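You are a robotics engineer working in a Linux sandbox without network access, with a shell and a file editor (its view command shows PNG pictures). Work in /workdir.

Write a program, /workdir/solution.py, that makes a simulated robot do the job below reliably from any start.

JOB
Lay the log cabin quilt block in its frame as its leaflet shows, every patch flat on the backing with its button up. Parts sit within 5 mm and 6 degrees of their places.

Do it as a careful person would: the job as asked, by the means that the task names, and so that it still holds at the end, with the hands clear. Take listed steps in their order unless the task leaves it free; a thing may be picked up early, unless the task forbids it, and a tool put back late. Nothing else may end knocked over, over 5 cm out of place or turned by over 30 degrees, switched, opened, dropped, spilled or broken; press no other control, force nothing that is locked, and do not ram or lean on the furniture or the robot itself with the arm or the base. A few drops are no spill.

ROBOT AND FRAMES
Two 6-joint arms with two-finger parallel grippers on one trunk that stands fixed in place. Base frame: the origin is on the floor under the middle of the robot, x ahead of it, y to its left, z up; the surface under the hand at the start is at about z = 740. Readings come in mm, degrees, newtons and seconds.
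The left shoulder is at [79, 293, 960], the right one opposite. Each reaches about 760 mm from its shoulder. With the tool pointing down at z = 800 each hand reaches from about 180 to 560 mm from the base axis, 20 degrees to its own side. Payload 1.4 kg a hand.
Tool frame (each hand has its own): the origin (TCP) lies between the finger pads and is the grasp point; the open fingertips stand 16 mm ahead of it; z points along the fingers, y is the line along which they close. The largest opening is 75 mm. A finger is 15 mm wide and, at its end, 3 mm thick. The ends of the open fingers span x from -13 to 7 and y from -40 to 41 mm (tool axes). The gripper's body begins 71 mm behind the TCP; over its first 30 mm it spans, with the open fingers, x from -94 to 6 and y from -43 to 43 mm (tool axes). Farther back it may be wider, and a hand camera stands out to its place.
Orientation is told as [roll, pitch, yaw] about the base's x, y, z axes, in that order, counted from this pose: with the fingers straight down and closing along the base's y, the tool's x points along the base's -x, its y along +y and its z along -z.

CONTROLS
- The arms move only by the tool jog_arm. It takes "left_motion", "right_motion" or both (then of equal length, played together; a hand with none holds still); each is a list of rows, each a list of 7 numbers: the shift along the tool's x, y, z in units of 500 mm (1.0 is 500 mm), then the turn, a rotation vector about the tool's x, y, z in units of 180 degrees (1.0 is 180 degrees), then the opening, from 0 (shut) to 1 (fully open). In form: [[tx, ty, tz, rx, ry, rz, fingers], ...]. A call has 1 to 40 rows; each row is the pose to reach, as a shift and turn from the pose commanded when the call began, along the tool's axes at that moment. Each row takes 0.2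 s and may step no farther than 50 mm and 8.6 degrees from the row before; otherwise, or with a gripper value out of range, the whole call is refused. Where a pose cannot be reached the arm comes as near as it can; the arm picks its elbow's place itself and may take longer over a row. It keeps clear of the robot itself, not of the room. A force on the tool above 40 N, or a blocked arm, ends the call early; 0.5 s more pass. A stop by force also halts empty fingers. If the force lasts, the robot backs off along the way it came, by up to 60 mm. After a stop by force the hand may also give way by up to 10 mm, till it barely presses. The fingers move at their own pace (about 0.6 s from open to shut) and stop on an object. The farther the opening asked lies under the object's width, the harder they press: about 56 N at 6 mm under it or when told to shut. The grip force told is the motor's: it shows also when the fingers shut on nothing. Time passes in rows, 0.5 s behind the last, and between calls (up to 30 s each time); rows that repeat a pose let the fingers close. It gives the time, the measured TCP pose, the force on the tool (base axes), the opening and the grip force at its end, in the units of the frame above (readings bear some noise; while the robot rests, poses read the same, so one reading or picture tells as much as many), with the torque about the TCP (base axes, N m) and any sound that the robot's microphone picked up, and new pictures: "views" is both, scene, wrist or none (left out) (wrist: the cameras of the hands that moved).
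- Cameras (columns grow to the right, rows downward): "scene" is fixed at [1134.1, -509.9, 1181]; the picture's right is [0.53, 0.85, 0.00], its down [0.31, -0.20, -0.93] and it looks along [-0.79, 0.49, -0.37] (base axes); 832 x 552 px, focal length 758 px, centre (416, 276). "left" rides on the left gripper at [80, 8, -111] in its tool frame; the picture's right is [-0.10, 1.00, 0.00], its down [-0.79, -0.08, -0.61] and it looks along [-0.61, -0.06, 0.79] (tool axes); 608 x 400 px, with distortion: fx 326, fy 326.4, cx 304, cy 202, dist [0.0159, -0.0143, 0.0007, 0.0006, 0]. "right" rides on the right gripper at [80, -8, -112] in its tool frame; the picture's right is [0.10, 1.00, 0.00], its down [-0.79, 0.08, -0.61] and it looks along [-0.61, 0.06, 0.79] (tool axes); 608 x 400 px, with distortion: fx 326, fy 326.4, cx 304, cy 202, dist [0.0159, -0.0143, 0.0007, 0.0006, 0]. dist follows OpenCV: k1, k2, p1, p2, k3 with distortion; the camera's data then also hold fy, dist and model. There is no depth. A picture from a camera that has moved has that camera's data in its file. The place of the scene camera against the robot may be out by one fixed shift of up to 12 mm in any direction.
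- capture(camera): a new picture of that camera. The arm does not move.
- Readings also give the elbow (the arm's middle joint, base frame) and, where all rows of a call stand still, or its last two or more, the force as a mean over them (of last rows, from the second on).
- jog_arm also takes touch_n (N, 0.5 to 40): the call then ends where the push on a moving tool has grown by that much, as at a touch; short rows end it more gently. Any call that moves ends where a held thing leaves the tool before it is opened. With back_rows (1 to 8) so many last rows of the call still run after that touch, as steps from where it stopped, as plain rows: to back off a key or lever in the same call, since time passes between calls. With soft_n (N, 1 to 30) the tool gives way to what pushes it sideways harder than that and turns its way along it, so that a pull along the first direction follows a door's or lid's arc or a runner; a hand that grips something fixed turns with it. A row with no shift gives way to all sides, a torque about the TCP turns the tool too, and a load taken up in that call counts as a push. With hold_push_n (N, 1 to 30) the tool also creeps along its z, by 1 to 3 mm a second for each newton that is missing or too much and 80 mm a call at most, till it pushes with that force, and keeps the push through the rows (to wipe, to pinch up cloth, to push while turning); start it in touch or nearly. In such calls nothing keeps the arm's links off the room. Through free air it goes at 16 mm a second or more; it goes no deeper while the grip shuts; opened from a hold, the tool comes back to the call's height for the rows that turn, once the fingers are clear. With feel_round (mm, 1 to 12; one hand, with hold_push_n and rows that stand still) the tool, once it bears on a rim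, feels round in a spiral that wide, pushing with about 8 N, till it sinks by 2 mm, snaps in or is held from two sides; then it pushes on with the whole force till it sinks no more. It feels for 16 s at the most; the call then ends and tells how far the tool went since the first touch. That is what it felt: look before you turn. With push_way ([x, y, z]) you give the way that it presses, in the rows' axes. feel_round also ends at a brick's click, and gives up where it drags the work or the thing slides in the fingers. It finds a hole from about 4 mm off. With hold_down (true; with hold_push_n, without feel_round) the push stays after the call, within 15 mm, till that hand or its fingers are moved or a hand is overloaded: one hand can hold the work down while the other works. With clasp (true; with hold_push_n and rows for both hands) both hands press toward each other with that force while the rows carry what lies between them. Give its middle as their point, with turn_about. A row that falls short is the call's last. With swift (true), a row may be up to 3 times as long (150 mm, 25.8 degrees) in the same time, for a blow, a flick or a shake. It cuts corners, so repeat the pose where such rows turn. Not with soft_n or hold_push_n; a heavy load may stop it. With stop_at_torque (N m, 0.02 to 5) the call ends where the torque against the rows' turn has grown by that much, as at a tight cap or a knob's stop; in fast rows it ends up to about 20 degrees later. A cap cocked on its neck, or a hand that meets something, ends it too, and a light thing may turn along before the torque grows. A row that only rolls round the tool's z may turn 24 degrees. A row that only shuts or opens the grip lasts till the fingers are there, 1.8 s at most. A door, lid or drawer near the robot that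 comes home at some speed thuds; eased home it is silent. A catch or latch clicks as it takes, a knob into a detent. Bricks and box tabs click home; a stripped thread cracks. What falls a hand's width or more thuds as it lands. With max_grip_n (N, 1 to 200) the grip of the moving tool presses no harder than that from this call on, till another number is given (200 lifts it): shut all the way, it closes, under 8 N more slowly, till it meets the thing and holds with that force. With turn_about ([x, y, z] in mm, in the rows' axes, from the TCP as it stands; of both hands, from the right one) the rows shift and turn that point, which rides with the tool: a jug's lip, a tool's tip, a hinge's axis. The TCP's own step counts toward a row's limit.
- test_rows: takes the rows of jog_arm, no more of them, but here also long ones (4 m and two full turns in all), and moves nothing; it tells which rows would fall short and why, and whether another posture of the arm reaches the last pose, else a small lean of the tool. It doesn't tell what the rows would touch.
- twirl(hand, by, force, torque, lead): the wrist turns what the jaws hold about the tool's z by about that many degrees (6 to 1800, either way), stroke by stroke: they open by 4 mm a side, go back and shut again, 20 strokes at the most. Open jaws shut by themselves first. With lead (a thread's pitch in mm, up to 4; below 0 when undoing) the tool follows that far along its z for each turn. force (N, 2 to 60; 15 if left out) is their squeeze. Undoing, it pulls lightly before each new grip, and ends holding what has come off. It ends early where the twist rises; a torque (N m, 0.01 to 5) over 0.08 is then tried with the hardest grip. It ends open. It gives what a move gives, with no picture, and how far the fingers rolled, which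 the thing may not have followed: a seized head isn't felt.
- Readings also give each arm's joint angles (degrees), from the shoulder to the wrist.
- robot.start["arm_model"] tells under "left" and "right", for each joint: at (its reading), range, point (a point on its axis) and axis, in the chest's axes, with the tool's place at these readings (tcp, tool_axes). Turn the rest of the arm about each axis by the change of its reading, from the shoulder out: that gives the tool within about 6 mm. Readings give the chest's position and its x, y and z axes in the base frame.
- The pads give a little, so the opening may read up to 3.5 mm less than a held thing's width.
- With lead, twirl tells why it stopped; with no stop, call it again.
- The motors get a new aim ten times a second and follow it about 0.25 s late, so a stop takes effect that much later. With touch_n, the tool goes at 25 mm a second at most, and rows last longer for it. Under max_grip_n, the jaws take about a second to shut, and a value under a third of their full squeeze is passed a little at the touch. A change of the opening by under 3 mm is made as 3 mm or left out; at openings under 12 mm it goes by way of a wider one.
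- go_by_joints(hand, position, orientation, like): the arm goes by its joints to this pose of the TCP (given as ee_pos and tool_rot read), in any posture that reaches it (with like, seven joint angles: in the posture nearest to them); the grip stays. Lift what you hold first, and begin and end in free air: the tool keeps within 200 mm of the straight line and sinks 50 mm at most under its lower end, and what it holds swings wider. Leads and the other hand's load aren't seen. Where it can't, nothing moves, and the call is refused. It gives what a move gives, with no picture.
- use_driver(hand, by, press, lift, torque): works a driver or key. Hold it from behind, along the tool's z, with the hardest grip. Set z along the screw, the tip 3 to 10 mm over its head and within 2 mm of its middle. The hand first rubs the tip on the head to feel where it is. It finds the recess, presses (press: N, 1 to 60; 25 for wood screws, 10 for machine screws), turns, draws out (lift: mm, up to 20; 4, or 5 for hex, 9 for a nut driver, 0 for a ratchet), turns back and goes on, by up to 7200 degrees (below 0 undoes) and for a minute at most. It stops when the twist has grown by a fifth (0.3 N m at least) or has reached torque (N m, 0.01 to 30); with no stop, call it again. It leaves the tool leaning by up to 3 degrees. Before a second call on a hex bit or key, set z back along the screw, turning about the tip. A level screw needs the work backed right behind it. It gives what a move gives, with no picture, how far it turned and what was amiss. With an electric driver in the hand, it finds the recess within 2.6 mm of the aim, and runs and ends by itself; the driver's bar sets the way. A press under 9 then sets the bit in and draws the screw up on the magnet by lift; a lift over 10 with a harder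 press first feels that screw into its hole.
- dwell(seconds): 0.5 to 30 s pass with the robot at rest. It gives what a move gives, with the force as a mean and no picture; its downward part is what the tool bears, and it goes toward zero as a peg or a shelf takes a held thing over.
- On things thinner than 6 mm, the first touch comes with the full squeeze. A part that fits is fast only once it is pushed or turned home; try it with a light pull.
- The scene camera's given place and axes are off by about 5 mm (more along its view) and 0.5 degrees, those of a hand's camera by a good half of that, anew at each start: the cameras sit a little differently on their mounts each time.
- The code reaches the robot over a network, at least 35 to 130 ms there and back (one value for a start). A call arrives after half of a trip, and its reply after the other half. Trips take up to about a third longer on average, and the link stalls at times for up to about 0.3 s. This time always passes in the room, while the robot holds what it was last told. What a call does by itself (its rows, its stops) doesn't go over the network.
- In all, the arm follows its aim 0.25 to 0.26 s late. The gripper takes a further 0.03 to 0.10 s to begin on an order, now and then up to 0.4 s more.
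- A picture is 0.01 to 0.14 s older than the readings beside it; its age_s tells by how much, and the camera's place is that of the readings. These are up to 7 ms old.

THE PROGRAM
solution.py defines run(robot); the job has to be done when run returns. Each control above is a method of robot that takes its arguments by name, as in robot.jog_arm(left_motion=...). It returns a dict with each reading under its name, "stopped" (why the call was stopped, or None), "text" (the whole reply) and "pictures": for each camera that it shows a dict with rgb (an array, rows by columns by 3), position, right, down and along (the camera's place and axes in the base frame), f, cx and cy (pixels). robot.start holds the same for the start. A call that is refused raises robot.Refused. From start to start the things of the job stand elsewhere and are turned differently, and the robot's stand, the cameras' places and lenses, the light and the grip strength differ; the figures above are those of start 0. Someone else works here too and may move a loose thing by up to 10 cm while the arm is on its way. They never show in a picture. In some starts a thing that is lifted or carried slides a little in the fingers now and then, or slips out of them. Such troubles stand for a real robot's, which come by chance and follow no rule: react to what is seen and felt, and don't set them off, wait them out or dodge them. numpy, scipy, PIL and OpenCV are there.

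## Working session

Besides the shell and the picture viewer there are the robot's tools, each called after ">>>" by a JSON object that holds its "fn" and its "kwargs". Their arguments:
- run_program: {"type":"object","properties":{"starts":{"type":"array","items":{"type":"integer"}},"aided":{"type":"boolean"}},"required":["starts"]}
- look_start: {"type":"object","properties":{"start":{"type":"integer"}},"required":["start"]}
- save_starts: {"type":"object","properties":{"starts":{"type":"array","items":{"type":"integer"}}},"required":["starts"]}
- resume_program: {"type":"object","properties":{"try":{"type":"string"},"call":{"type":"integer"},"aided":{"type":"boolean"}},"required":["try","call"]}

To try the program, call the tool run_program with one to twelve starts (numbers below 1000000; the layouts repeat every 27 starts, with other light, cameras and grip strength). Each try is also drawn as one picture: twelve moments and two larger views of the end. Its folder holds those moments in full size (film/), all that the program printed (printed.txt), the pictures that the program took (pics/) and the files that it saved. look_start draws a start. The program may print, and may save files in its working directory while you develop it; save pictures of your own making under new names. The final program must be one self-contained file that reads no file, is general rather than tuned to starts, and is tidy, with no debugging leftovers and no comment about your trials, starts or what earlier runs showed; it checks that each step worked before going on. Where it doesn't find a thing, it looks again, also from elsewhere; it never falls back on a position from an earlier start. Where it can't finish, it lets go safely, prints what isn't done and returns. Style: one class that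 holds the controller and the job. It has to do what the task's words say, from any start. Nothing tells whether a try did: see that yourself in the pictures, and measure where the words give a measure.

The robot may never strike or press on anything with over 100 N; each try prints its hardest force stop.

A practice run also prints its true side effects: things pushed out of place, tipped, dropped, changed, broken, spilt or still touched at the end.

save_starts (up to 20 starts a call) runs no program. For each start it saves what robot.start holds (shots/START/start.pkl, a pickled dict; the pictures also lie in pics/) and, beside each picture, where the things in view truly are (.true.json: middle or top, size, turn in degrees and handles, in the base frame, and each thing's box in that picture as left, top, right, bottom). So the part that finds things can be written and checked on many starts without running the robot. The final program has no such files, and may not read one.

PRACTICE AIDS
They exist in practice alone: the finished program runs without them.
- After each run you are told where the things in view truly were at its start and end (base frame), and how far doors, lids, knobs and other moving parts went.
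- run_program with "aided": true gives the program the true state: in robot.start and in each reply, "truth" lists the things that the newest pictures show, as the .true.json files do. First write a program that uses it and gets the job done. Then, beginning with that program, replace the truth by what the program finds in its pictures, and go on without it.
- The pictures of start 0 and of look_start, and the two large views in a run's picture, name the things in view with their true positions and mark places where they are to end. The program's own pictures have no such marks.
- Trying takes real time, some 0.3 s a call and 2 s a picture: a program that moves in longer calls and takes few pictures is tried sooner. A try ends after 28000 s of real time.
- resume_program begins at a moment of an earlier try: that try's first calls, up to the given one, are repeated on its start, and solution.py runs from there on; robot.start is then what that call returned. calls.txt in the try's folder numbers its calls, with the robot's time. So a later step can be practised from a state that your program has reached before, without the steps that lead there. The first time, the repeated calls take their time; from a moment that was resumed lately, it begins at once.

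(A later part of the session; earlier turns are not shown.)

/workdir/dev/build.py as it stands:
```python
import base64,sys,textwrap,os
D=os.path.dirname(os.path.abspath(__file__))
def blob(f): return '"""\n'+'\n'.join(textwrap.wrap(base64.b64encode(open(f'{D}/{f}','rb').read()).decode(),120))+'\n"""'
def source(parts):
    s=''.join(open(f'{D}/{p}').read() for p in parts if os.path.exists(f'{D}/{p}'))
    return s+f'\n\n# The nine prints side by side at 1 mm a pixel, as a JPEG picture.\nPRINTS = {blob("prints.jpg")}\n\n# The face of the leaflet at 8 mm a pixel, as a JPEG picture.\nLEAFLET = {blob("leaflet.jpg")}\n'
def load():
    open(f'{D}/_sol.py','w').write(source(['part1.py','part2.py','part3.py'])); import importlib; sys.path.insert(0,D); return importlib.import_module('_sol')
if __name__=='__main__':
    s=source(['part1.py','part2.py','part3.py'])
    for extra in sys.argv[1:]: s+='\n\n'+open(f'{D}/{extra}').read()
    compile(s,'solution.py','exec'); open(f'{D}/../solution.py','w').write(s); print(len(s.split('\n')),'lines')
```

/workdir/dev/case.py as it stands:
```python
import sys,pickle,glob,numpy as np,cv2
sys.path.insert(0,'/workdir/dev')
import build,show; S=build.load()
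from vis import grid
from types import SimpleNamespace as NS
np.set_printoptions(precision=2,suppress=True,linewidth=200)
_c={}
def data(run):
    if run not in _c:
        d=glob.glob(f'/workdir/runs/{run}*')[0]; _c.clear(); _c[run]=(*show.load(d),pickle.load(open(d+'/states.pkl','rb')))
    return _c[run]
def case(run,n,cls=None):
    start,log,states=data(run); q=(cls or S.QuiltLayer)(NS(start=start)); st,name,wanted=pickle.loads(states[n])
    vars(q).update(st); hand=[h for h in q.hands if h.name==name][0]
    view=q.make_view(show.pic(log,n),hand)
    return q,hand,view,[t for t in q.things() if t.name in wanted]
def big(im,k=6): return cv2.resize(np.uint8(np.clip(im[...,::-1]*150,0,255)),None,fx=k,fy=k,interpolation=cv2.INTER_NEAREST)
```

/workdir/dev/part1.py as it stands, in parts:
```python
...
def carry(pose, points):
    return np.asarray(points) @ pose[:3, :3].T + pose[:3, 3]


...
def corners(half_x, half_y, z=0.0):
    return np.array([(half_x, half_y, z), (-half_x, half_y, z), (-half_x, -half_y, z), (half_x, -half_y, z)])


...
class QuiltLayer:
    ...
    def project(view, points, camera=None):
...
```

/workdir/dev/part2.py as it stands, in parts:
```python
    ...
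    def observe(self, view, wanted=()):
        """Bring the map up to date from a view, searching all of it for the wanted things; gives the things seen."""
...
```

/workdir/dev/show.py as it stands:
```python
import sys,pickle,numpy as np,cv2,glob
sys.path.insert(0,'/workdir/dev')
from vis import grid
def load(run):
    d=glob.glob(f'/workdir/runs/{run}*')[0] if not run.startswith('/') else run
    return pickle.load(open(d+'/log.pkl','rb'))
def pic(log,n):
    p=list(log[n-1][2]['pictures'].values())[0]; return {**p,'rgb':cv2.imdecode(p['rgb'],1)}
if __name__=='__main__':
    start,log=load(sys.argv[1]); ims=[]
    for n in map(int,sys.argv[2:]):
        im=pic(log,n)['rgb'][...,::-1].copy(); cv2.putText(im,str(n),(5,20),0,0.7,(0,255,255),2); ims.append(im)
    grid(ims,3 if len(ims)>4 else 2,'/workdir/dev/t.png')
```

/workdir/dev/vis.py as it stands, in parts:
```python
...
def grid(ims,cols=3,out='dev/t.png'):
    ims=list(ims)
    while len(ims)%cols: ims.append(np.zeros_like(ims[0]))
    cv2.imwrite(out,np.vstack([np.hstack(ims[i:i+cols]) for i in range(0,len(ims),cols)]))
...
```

```bash
cd /workdir; cat runs/011_start23/trace.txt | cut -c1-150 | sed -n '13,150p' | sed 's/look //; s/ [0-9.]*s$//; s/  */ /g'
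```

```text
30 MAP [('fr', 401, -129, 40), ('re', 273, 56, -96), ('ye', 565, -207, -63), ('wh', 463, 230, -68), ('te', 573, 279, 13), ('bl', 332, 272, -173), ('pi
30 LAY red right tilt 0 yaw 10
33 r [271 55 822] e[ 0.9 -3.3 -1.1] op31.9 re,pi red@[-4.3 7.1 68.7]
38 r [262 59 787] e[-0.7 -3.4 -1.3] op31.9 re,pi red@[ 0.7 -1.9 33.6]
41 r [264 58 770] e[-1.5 -3.6 -1.4] op31.9 re red@[ 0.4 -2.2 16.5]
44 r [261 54 812] e[-1.3 -3.7 -1.3] op12.5 re,pi held[ 3.3 -1.3 17.1] 
47 r [ 402 -130 824] e[ 1. -3.5 -1.3] op12.5 re,fr held[ 3.4 -1.2 17.1] cell[ 2.2 1.2 45.4 0.1 0.3 1.4]
53 r [ 401 -133 797] e[ 1.3 -3.5 -1.4] op12.5 re,fr held[ 3.4 -1.2 17.2] cell[-0.5 -2. 18.8 -0.2 0.1 -0.5]
57 r [ 400 -131 798] e[ 1.2 -3.5 -1.4] op12.5 re,fr held[ 3.3 -1.2 17.3] cell[-0.1 -0.2 19.4 -0.1 0.1 0.2]
63 r [ 401 -131 781] e[ 1.3 -3.4 -1.3] op12.5 re,fr held[ 3.4 -1.3 17.3] cell[ 0.6 0.5 2.8 -0. 0.1 -0.7]
63 PRESS 1
65 r [ 402 -130 781] e[ 1.6 -3.4 -1.3] op12.5 re,fr held[ 3.4 -1.3 17.4] cell[ 0.9 0.1 2.2 -0. -0.1 0. ]
69 r [ 401 -130 828] e[ 0.9 -3.6 -1.3] op23.5 re,fr frame[ 397.7 -130.1] 39.6 red@[ 1.6 0.3 66.3]
69 block re[2.3 0.1 0.2]
69 LAY yellow right tilt 5 yaw -0
72 r [ 564 -204 827] e[ 7.2 -2.4 -1.3] op32.5 ye yellow@[-7.5 1.4 73.4]
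75 r [ 560 -202 788] e[ 6.3 -2. -1.1] op32.5 ye yellow@[-4. -0.7 35. ]
79 r [ 559 -202 768] e[ 6.3 -1.9 -1.2] op32.5 ye yellow@[-0.5 -0.7 15.4]
81 r [ 560 -202 772] e[ 6.3 -1.9 -1.1] op32.5 ye yellow@[-0.3 -0.1 19. ]
84 r [ 559 -203 824] e[ 6.3 -1.9 -1.1] op12.3 ye held[ 1.6 -1.2 23.7] 
87 r [ 380 -106 823] e[ 0.9 -3. -1.1] op12.3 fr held[ 1.6 -1.2 23.7] cell[ 0.5 0.5 38.3 -1.1 0.8 0.2]
92 r [ 376 -104 803] e[ 0.6 -3.1 -1. ] op12.3 fr held[ 1.6 -1.2 23.7] cell[-0.1 6.5 18.4 0.1 0.3 -0.1]
96 r [ 377 -106 804] e[ 0.5 -3.2 -1. ] op12.2 ye,fr held[ 2. -1.2 23.7] cell[-1.2 4.5 19. -0. 0.4 -4.3]
100 r [ 379 -105 805] e[ 0.6 -3.2 -1.1] op12.2 ye,fr held[ 2.1 -1.3 23.7] cell[ 0.7 2.2 20.8 -0.3 -0.2 -1.3]
106 r [ 379 -108 787] e[ 0.3 -3.2 -1.1] op12.2 ye,re,fr held[ 2.3 -1.1 23.6] cell[-1. 2.3 2.8 -0.1 0.3 1.4]
110 r [ 380 -109 788] e[ 0.2 -3.2 -1.2] op12.2 ye,fr held[ 2.2 -1. 23.6] cell[-1. -0.1 3.8 -0. 0. 0.3]
112 r [ 381 -108 788] e[ 0.3 -3.3 -1.2] op12.2 fr held[ 2.2 -1. 23.6] cell[ 0.1 -0.3 3.8 -0.2 -0.3 -0.1]
112 PRESS 1
114 r [ 383 -107 784] e[ 0.4 -3.3 -1.2] op12.2 ye,re,fr held[ 2.2 -1.1 23.5] cell[ 1.9 -0.8 -0.5 -0.3 -0.6 0.2]
118 r [ 382 -108 830] e[ 0. -3.5 -1.3] op23.1 re,pi,fr frame[ 395.7 -130.7] 39.5 yellow@[-2.9 -0.1 68.6]
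118 block re[ 2.4 -0.9 -0. ] ye[ 1.9 -0.8 0.2]
118 LAY white left tilt 20 yaw -170
121 l [462 237 814] e[-0.1 1.5 0.8] op32.5 wh,te,pi,cr white@[11. -0.1 60.6]
125 l [468 231 791] e[-0.3 1.5 0.8] op32.5 wh,te,cr white@[12.6 -0.4 35.6]
129 l [467 233 771] e[-0.3 1.4 0.8] op32.5 te,cr white@[ 4. -0.8 17.9]
130 RECOVER RuntimeError: the fingers missed the white
135 l [449 224 894] e[2.5 1.2 0.9] op74.8 wh,gr white@[-24.9 15. 139.1]
135 LAY white left tilt 20 yaw -180
137 l [465 238 817] e[-0.5 1.5 0.8] op32.2 wh,te,cr white@[19.9 -1.9 61.1]
141 l [464 238 788] e[-0.5 1.5 0.7] op32.2 wh,te,cr white@[10.1 -0.7 34. ]
144 l [464 237 771] e[-0.5 1.3 0.7] op32.2 te,cr white@[ 4.4 -0.4 17.5]
145 RECOVER RuntimeError: the fingers missed the white
150 l [446 229 892] e[1.8 1. 0.8] op74.8 wh,gr white@[-27.6 9.7 137.5]
150 LAY white left tilt 20 yaw -180
152 l [461 235 816] e[-0.4 1.6 0.8] op32.4 wh,te,pi,cr white@[18.7 1.3 60.5]
156 l [464 236 788] e[-0.4 1.5 0.8] op32.4 wh,te,cr white@[10.2 -1.7 34. ]
160 l [463 236 770] e[-0.5 1.4 0.8] op32.4 te,cr white@[ 3.6 -0.7 16.6]
161 RECOVER RuntimeError: the fingers missed the white
166 l [445 227 891] e[1.7 1. 0.7] op74.8 wh,gr white@[-27.8 12.4 136.4]
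166 LAY white left tilt 20 yaw -180
168 l [463 236 817] e[-0.3 1.6 0.8] op31.9 wh,te,pi,cr white@[19.6 -0.7 60.5]
171 l [464 236 790] e[-0.1 1.5 0.8] op31.9 wh,te,cr white@[10.7 -2.4 35.8]
173 l [464 236 772] e[-0.2 1.4 0.8] op31.9 te,cr white@[ 4.3 -1.9 18.8]
176 l [459 237 817] e[-0.1 1.6 0.9] op12.5 wh,te,pi,cr held[ 4.9 -0.6 17.7] 
178 l [412 -93 825] e[-2.4 2.1 1.8] op12.5 wh,re,ye,fr held[ 4.9 -0.9 17.5] cell[14. 2.7 45.3 0.2 -0.6 -5. ]
184 l [ 408 -101 800] e[-2.6 2.2 1.9] op12.5 wh,re,ye,fr held[ 4.7 -0.9 17.7] cell[ 6.8 -0.3 20.3 -0.5 0.3 0.1]
190 l [ 403 -106 783] e[-2.8 2.4 2. ] op12.5 wh,re,ye,fr held[ 4.8 -0.9 17.7] cell[-1. -0.9 3.3 -0.1 0.1 -0.3]
194 l [ 403 -105 783] e[-3. 2.5 2. ] op12.5 wh,re,ye,fr held[ 4.7 -0.9 17.8] cell[-1.4 -0.4 3.3 -0. -0. -0.1]
196 l [ 404 -105 782] e[-3.6 2.5 1.9] op12.5 wh,re,fr held[ 4.7 -1. 17.8] cell[-1.1 -0.7 2.7 -0. 0.1 -0.2]
196 PRESS 1
198 l [ 404 -105 781] e[-3.6 2.5 1.9] op12.5 wh,fr held[ 4.7 -0.9 17.8] cell[-1. -0.9 1.8 -0. 0.2 -0.1]
202 l [ 402 -103 826] e[-3.7 2.3 1.9] op23.5 re,ye,wh,fr frame[ 393.5 -138. ] 43.3 white@[16. -1.5 62.7]
202 block re[1.1 6. 0.5] ye[1.5 4.7 1.1] wh[-0.9 -0.9 0.1]
202 LAY red right tilt 0 yaw 40
205 r [ 389 -134 840] e[ 3.2 -3.2 -1.3] op32.2 re red@[-2.7 -5.5 78.4]
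209 r [ 393 -131 797] e[ 3.7 -3.2 -1.3] op32.2 re red@[ 0. -1.3 35.4]
213 r [ 393 -131 781] e[ 4.1 -3.2 -1.2] op32.2 re red@[-0.8 -0.3 19.8]
217 r [ 393 -131 781] e[ 4.4 -3.2 -1. ] op32.2 re red@[-1. -0.3 19.8]
221 r [ 393 -131 781] e[ 4.6 -3.1 -0.9] op32.2 re red@[-1. -0.1 19.9]
224 r [ 390 -131 818] e[ 4.6 -3.1 -0.9] op12.3 re held[-0.6 -1. 18.6] cell[ 2.8 7.6 37.7 0.4 0.7 -3.4]
226 r [ 391 -137 822] e[ 4.6 -3. -1.2] op12.2 re,fr held[-0.6 -1. 18.7] cell[-6.1 -2.6 42.4 -0.1 0.2 3.6]
230 r [ 394 -132 800] e[ 4.5 -3.3 -1.1] op12.3 re,ye,wh,fr held[-0.5 -1. 18.7] cell[-1.1 -1.7 20.3 -0.2 0.3 -0.7]
232 r [ 394 -131 799] e[ 4.5 -3.4 -1. ] op12.3 re,ye,wh,fr held[-0.5 -1. 18.7] cell[-1. -1. 19.3 0. 0.6 -0.3]
238 r [ 394 -130 783] e[ 4. -3.4 -1. ] op12.3 re,ye,wh,fr held[-0.7 -1.2 18.7] cell[ 0.5 -0.1 3.2 -0.1 0.2 -0.9]
238 PRESS 1
240 r [ 394 -130 780] e[ 4.3 -3.4 -0.9] op12.3 re,ye,wh,fr held[-0.9 -1.3 18.7] cell[ 1.3 0.1 0.2 -0.1 -0. -1.3]
244 r [ 394 -130 826] e[ 3.5 -3.5 -0.9] op23.4 re,ye,wh,fr frame[ 394.8 -130.5] 39.6 red@[-1.1 -1.9 64.7]
244 block re[ 1. 0.2 -0. ] ye[-3. -3.9 1.9] wh[ 1.8 -0.3 1.8]
244 LAY teal left tilt 30 yaw 110
247 l [575 282 824] e[-2.7 1.5 0.9] op32.5 te,gr teal@[30.4 -0.8 64.5]
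252 l [577 279 787] e[-3.1 1.3 0.7] op32.5 te,gr teal@[13.6 0.6 31.8]
255 l [579 279 771] e[-2.6 1.4 0.6] op32.5 te teal@[ 7. -0.5 17.1]
258 l [575 279 815] e[-2.3 1.4 0.7] op12.3 te,gr held[ 7. -1.2 17.2] 
260 l [ 425 -144 824] e[-5.4 2.1 1.5] op12.3 te,re,wh,fr held[ 7.1 -1.3 17.2] cell[ 5.4 4.1 44.7 0.5 -0.4 -3.8]
266 l [ 426 -154 799] e[-5.8 2.3 2. ] op12.3 te,re,wh,fr held[ 7.1 -1.2 17. ] cell[-0.6 -5.1 20. 0.4 -0.2 -0.1]
272 l [ 421 -149 782] e[-6. 2.5 2.1] op12.3 te,re,wh,fr held[ 7.2 -1.2 16.8] cell[-1.3 1.5 2.2 0.2 -0.3 -0.1]
276 l [ 424 -150 783] e[-6. 2.5 2.1] op12.3 te,re,wh,fr held[ 7.3 -1.2 16.7] cell[-2. -1. 3.4 -0.2 -0.2 -0.1]
280 l [ 424 -147 782] e[-5.9 2.6 2.1] op12.3 te,re,wh,fr held[ 7.3 -1.2 16.7] cell[-0.4 1.2 2.5 0.1 0. -0. ]
280 PRESS 1
282 l [ 426 -149 781] e[-5.3 2.7 2.1] op12.3 te,re,wh,fr held[ 7.4 -1.2 16.5] cell[-0.6 -1.7 2.1 -0.4 0.2 -0.1]
286 l [ 424 -148 824] e[-6.1 2.7 2. ] op23.3 re,wh,te,fr frame[ 395.2 -138.7] 43.3 teal@[26.6 -2.2 56.8]
286 block re[0.4 5.2 0.6] ye[-3. -3.9 1.9] wh[1.7 3.9 0.4] te[-0.1 -2.5 0.2]
286 LAY blue left tilt 25 yaw -20
288 l [331 273 825] e[-1. 1.5 1.2] op32.2 bl blue@[27.3 -1.2 66.7]
292 l [332 273 789] e[-1.3 1.4 1. ] op32.2 bl blue@[12.9 -1.5 33.4]
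295 l [333 272 772] e[-1.3 1.4 0.9] op32.2 bl blue@[ 7.1 -1.8 17.5]
298 l [329 273 822] e[-1.3 1.4 0.9] op12.3 bl held[ 6.7 -1.6 17.3] 
300 l [ 371 -158 825] e[-3.6 2.9 1.6] op12.3 bl,re,wh,te,fr held[ 6.4 -1.6 17.8] cell[ 0.9 -0.6 45.1 -1.8 0.3 0.1]
305 l [ 364 -163 800] e[-0.8 2.9 1.6] op12.3 bl,re,wh,te,fr held[ 6.4 -1.5 17.9] cell[-9.5 -0.6 20.3 0.2 -0.4 -0.3]
308 l [ 365 -160 801] e[-0.8 2.9 1.6] op12.3 bl held[ 6.4 -1.5 17.9] cell[-7.2 0.7 20.7 0.1 -0. 0. ]
309 l [ 365 -160 801] e[-0.8 2.9 1.6] op12.3 bl held[ 6.4 -1.5 17.9] cell[-7.2 0.7 20.7 0.1 -0. 0. ]
309 RECOVER RuntimeError: the frame was not where expected
311 l [333 272 819] e[-0.8 2.9 1.6] op12.3 bl held[ 6.5 -1.5 17.5] 
319 r [ 366 -136 896] e[ 4.1 -3.4 -1.9] op75.0 te,fr frame[ 396.5 -130.2] 39.6
319 LAY blue left tilt 25 yaw -20
322 l [334 272 823] e[-1.2 1.6 1. ] op32.2 bl blue@[27.1 -2.5 64.2]
326 l [336 269 790] e[-1.4 1.4 0.9] op32.2 bl blue@[15.3 -1. 33.8]
330 l [336 269 772] e[-1.3 1.4 0.8] op32.2 bl blue@[ 7.2 -1.5 17.5]
333 l [333 269 821] e[-1.3 1.4 0.8] op12.3 bl held[ 7.4 -1.6 17.3] 
335 l [ 373 -151 829] e[-1.3 1.4 0.8] op12.3 bl held[ 7.1 -1.5 17.6] cell[-3.6 -1.5 48.6 -0.1 0.3 0.6]
336 l [ 373 -151 829] e[-1.3 1.4 0.8] op12.3 bl held[ 7.1 -1.5 17.7] cell[-3.6 -1.6 48.6 -0.1 0.3 0.5]
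336 RECOVER RuntimeError: the frame was not where expected
338 l [336 272 820] e[-1.3 1.4 0.8] op12.3 bl held[ 7.4 -1.5 17.3] 
347 r [ 371 -130 893] e[ 3.9 -3.5 -2.2] op75.0 te,fr frame[ 396.6 -130.2] 39.5
347 LAY blue left tilt 25 yaw -20
350 l [334 272 821] e[-0.7 1.2 1. ] op32.4 bl blue@[24.9 -5. 63.2]
354 l [335 267 790] e[-1. 1.1 1. ] op32.4 bl blue@[13.6 0.5 34. ]
357 l [335 268 771] e[-1.4 1.2 0.9] op32.4 bl blue@[ 6.2 -0.3 17.5]
360 l [331 269 820] e[-1.4 1.2 0.9] op12.3 bl held[ 6.7 -1.5 16.8] 
362 l [ 371 -150 826] e[-1.4 1.2 0.9] op12.3 bl held[ 6.4 -1.5 17.3] cell[-4.2 -0.4 46. -0.3 0.4 0.4]
363 l [ 371 -150 826] e[-1.4 1.2 0.9] op12.3 bl held[ 6.3 -1.5 17.5] cell[-4.2 -0.5 45.9 -0.3 0.5 0.4]
363 RECOVER RuntimeError: the frame was not where expected
365 l [336 272 820] e[-1.4 1.2 0.9] op12.3 bl held[ 6.7 -1.5 16.9] 
373 r [ 371 -131 895] e[ 4. -3.6 -2.4] op75.0 te,fr frame[ 397.5 -130.5] 39.4
373 LAY blue left tilt 25 yaw -10
376 l [333 269 821] e[-1. 1.4 1.1] op32.2 bl blue@[23. -3.2 63.9]
380 l [336 267 789] e[-1.2 1.4 1. ] op32.2 bl blue@[13.3 -0.9 33.1]
382 l [337 266 772] e[-1.3 1.4 1. ] op32.2 bl blue@[ 7.1 -0.5 17.8]
385 l [332 267 819] e[-1.3 1.4 1. ] op12.3 bl held[ 7. -1.5 17.4] 
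387 l [ 370 -150 821] e[-4.9 2.3 1.5] op12.3 bl,te,fr held[ 7.2 -1.5 17.1] cell[ 6.3 5.2 41.5 -0.9 -0.1 -3.1]
392 l [ 360 -166 797] e[-5.7 2.5 1.6] op12.3 bl,fr held[ 6.9 -1.6 17.6] cell[-12.9 -0.6 17.4 -0.1 0.2 0.1]
398 l [ 369 -155 782] e[-6.2 2.5 1.7] op12.3 bl,fr held[ 6.8 -1.6 17.7] cell[-0.8 0.5 2. -0.1 -0.1 0.2]
401 l [ 368 -157 786] e[-6.2 2.4 1.8] op12.3 bl,fr held[ 6.8 -1.6 17.8] cell[-1. -0.1 5.7 0.2 -0.2 -0.3]
405 l [ 369 -155 783] e[-6.3 2.4 1.8] op12.3 bl,fr held[ 6.8 -1.6 17.7] cell[-0.3 0.8 2.6 0.1 -0.2 -0. ]
405 PRESS 1
407 l [ 369 -155 782] e[-5.8 2.5 1.8] op12.3 bl,fr held[ 7. -1.6 17.5] cell[-0.4 -0.1 1.6 0.1 -0. 0.1]
411 l [ 368 -155 826] e[-6.7 2.5 1.9] op23.4 bl,fr frame[ 390.9 -137.4] 43.1 blue@[23.8 -1.9 60.1]
411 block re[ 1.5 5.6 -0.5] ye[-3. -3.9 1.9] wh[ 2.1 3.4 -0.1] te[-8.9 5.5 1.6] bl[-0.9 -0.3 0.3]
```

```bash
cd /workdir/dev; cat > ov.py <<'EOF'
from case import *
def draw(q,v,k=1):
    im=v.raw[...,::-1].copy()
    if k!=1: im=cv2.resize(im,None,fx=k,fy=k,interpolation=cv2.INTER_CUBIC)
    def poly(P,c):
        P=np.concatenate([np.linspace(a,b,8) for a,b in zip(P,np.roll(P,-1,0))])
        if S.carry(np.linalg.inv(v.camera),P)[:,2].min()>15: cv2.polylines(im,[np.int32(((q.project(v,P)+.5)*k-.5)*16)],True,c,1,cv2.LINE_AA,4)
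    if q.frame.pose is not None:
        for h,z in((S.RIM_OUT,S.RIM_TOP),(S.RIM_IN,S.RIM_TOP),(S.RIM_IN,0)): poly(S.carry(q.frame.pose,S.corners(h,h,z)),(255,255,0))
    for p in q.patches:
        pose=v.camera@np.linalg.inv(v.hand.mount)@v.hand.grip if p is v.hand.load else p.pose
        if pose is not None: poly(S.carry(pose,S.corners(p.half,S.WIDTH/2)),(0,255,255) if p is not v.hand.load else (0,0,255))
    return im
if __name__=='__main__':
    ims=[]
    for n in map(int,sys.argv[2:]):
        q,h,v,w=case(sys.argv[1],n); seen=q.observe(v,w); im=draw(q,v); cv2.putText(im,f'{n} '+','.join(t.name[:2] for t in seen),(5,390),0,0.6,(0,255,255),2); ims.append(im)
    grid(ims,3 if len(ims)>4 else 2,'/workdir/dev/t.png')
EOF
python ov.py 011 129 178 198 202 244 286 308 335 411; python - <<'EOF'
import sys; sys.path.insert(0,'/workdir/dev')
import show
s,l=show.load('011')
print([(n,l[n-1][2]['left_opening'],l[n-1][2]['left_grip_force']) for n in (130,131,145,146,161,174,175)])
EOF
tail -n +151 ../runs/011_start23/trace.txt | cut -c1-130 | sed 's/look //; s/ [0-9.]*s$//; s/  */ /g' | head -40
```

```text
[(130, 27.9, 49.8), (131, 27.9, 50.2), (145, 28.1, 49.6), (146, 28.1, 50.4), (161, 28.2, 50.1), (174, 12.7, 50.0), (175, 12.5, 49.5)]
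411 LAY teal right tilt 0 yaw -140
414 r [ 412 -152 840] e[ 2.7 -3.4 -2.1] op32.2 te teal@[ -7.6 -18. 78.3]
417 r [ 428 -145 798] e[ 3.4 -3.3 -1.7] op32.2 te teal@[ 1. -1. 37.1]
421 r [ 430 -145 779] e[ 3.4 -3.4 -1.6] op32.2 te teal@[ 1.1 0.9 17.9]
424 r [ 422 -149 822] e[ 3.4 -3.4 -1.6] op12.3 te held[ 0.8 -1.3 18. ] cell[-0.8 -1.3 42.8 0.8 1. -3.4]
426 r [ 428 -156 821] e[ 4.3 -3.2 -1.6] op12.3 te,bl,fr held[ 0.7 -1.3 18. ] cell[ -7.9 -12.2 41.4 0.3 0.3 3.5]
432 r [ 433 -151 797] e[ 3.9 -3.2 -1.9] op12.3 te,bl,fr held[ 0.7 -1.3 18. ] cell[ -1.8 -12.6 18. -0.2 0.1 -0.1]
436 r [ 435 -149 800] e[ 3.6 -3.3 -2.3] op12.3 te,bl,fr held[ 0.8 -1.3 18. ] cell[ 0.3 -12.8 20.3 -0.3 -0.4 0.1]
442 r [ 426 -139 782] e[ 2.4 -3.3 -2.8] op12.3 te,bl,fr held[ 0.8 -1.3 18. ] cell[ 0.1 -0.2 2.4 0.1 -0.4 -0.1]
442 PRESS 1
444 r [ 428 -138 779] e[ 2.4 -3.3 -2.8] op12.3 te held[ 0.8 -1.3 17.9] cell[ 2. -0.4 -0.5 -0.3 -0.6 -0.2]
445 r [ 428 -138 779] e[ 2.4 -3.3 -2.8] op12.3 te held[ 0.7 -1.3 18. ] cell[ 2. -0.4 -0.5 -0.2 -0.6 -0.2]
445 RECOVER RuntimeError: the frame was not where expected
447 r [ 425 -143 822] e[ 1.7 -3.7 -3.9] op12.3 te,bl,fr held[ 0.7 -1.3 18. ] cell[-4.7 0.8 42.7 -0.7 -0.4 0.4]
455 r [ 374 -128 882] e[-6.1 -3.1 -4.8] op75.0 te,bl,fr frame[ 401.3 -128.7] 39.5
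455 LAY pink right tilt 0 yaw 120
457 r [423 43 825] e[-2.1 -3.4 -1.4] op32.5 pi,gr pink@[ 6.5 -1. 72.1]
462 r [416 46 788] e[-2. -3.7 -1.1] op32.5 pi,gr,pu pink@[-0.4 0.3 34.6]
466 r [418 47 771] e[-1.9 -3.7 -1. ] op32.4 pi,gr,pu pink@[-0.7 -1.8 17.7]
469 r [411 41 810] e[-2. -3.7 -0.9] op12.5 pi,gr,pu held[-1. -0.9 18.1] 
471 r [360 -79 822] e[-1.8 -3.1 -1.4] op12.5 pi,te,bl,gr,fr held[-1. -0.9 17.9] cell[ 5.4 4.2 43.2 5.6 0.5 0.4]
476 r [357 -80 805] e[-2.4 -2.5 -1.7] op12.5 pi,bl,gr,fr held[-1.2 -1. 18.1] cell[ 2.6 4.4 26.2 8.5 -1. -0.9]
480 r [358 -78 806] e[-2.4 -2.7 -1.7] op12.5 pi,gr held[-1.1 -0.9 17.9] cell[ 3.3 4.7 26.5 5.5 0. 0.2]
481 r [358 -78 804] e[-3.7 -2.4 -1.8] op12.5 pi,bl,gr,fr held[-1.1 -0.9 17.9] cell[ 2.6 4.4 25.2 5.6 -0.1 1. ]
485 r [358 -78 805] e[-3.2 -2.6 -1.8] op12.5 pi,gr held[-1.3 -1. 18.1] cell[ 2.8 4.6 25.8 7.5 -0.1 0. ]
486 r [358 -78 804] e[-4.2 -2.3 -1.9] op12.5 pi,bl,gr,fr held[-1.3 -1. 18.1] cell[ 2.8 4.1 24.8 7.6 -0.3 -0.2]
492 r [360 -80 802] e[-5. -2.1 -2. ] op13.0 pi,bl,gr,fr held[-1.4 -1. 18.1] cell[ 3.2 3.9 22.9 6.8 -1. -0. ]
496 r [362 -80 803] e[-4.4 -2.2 -2. ] op13.0 pi,gr held[-1.5 -1.1 18. ] cell[ 3.6 2.8 24.1 7.2 0.1 -0.1]
497 r [362 -80 805] e[-3. -2.4 -1.8] op13.0 pi,gr,fr held[-1.5 -1. 18. ] cell[ 4.7 3.5 25.5 6.9 0.2 0.1]
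501 r [363 -80 807] e[ 0.3 -2.7 -1.5] op13.0 pi,gr,fr held[-1.6 -1.1 18.2] cell[ 6.6 3. 28. 6.5 -0.1 0.1]
501 PRESS 1
503 r [360 -78 807] e[ 1.8 -3. -1.3] op13.0 pi,gr,fr held[-1.2 -0.9 17.8] cell[ 7.1 3.7 27.5 2.1 -1.4 0.3]
503 PRESS 3
504 RECOVER RuntimeError: the right arm fell short (out of reach)
505 Traceback (most recent call last):
 File "solution.py", line 1242, in do_job
 if self.step():
 ~~~~~~~~~^^
 File "solution.py", line 1224, in step
 self.lay(plan[0], patch, *plan[1:])
```

View /workdir/dev/t.png

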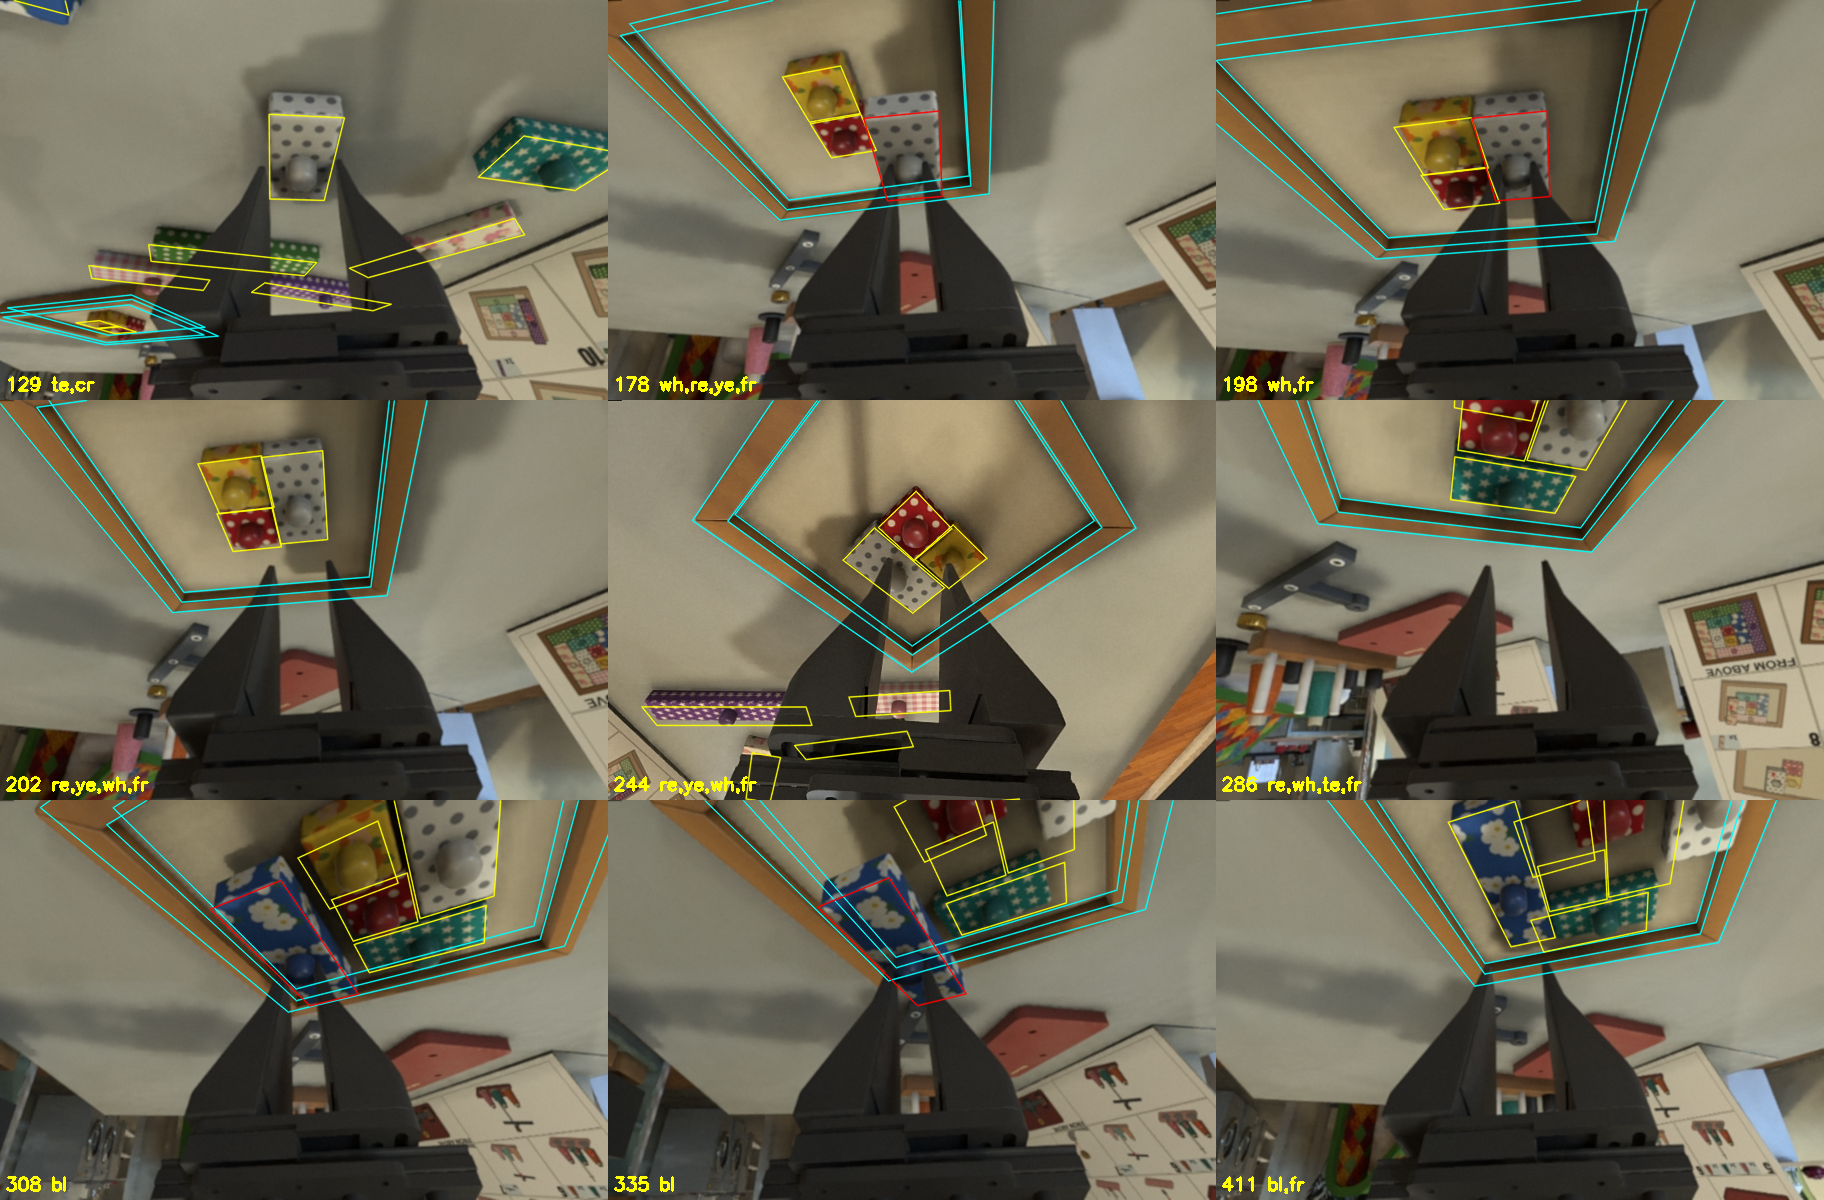

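```bash
cd /workdir/dev; python - <<'EOF'
from case import *
import ov
s,l=show.load('011')
for n in (504,505): print(l[n-1][2].get('text','')[:420].replace('\n',' | '),l[n-1][2]['right_joint angles'],'\n')
ims=[]
for n in (202,286,308,244):
    q,h,v,w=case('011',n); seen=q.observe(v,w); r=v.rgb
    a=ov.draw(q,v); f1=r[...,0]-1.25*r[...,2]; f2=(r[...,0]-r[...,2])/(r[...,0]+r[...,2]+.05)
    g=lambda f,k:cv2.cvtColor(np.uint8(np.clip(f*k+60,0,255)),cv2.COLOR_GRAY2BGR)
    ims+=[x[:280] for x in(v.raw[...,::-1],g(f1,300),g(f2,400))]
grid(ims,3,'t.png')
EOF
```

```text
 [27.3, 41.3, 0.0, 91.6, 50.9, 80.4, 48.9] 

 [36.6, 58.6, 0.0, 65.0, 57.0, 85.5, 100.5] 
```

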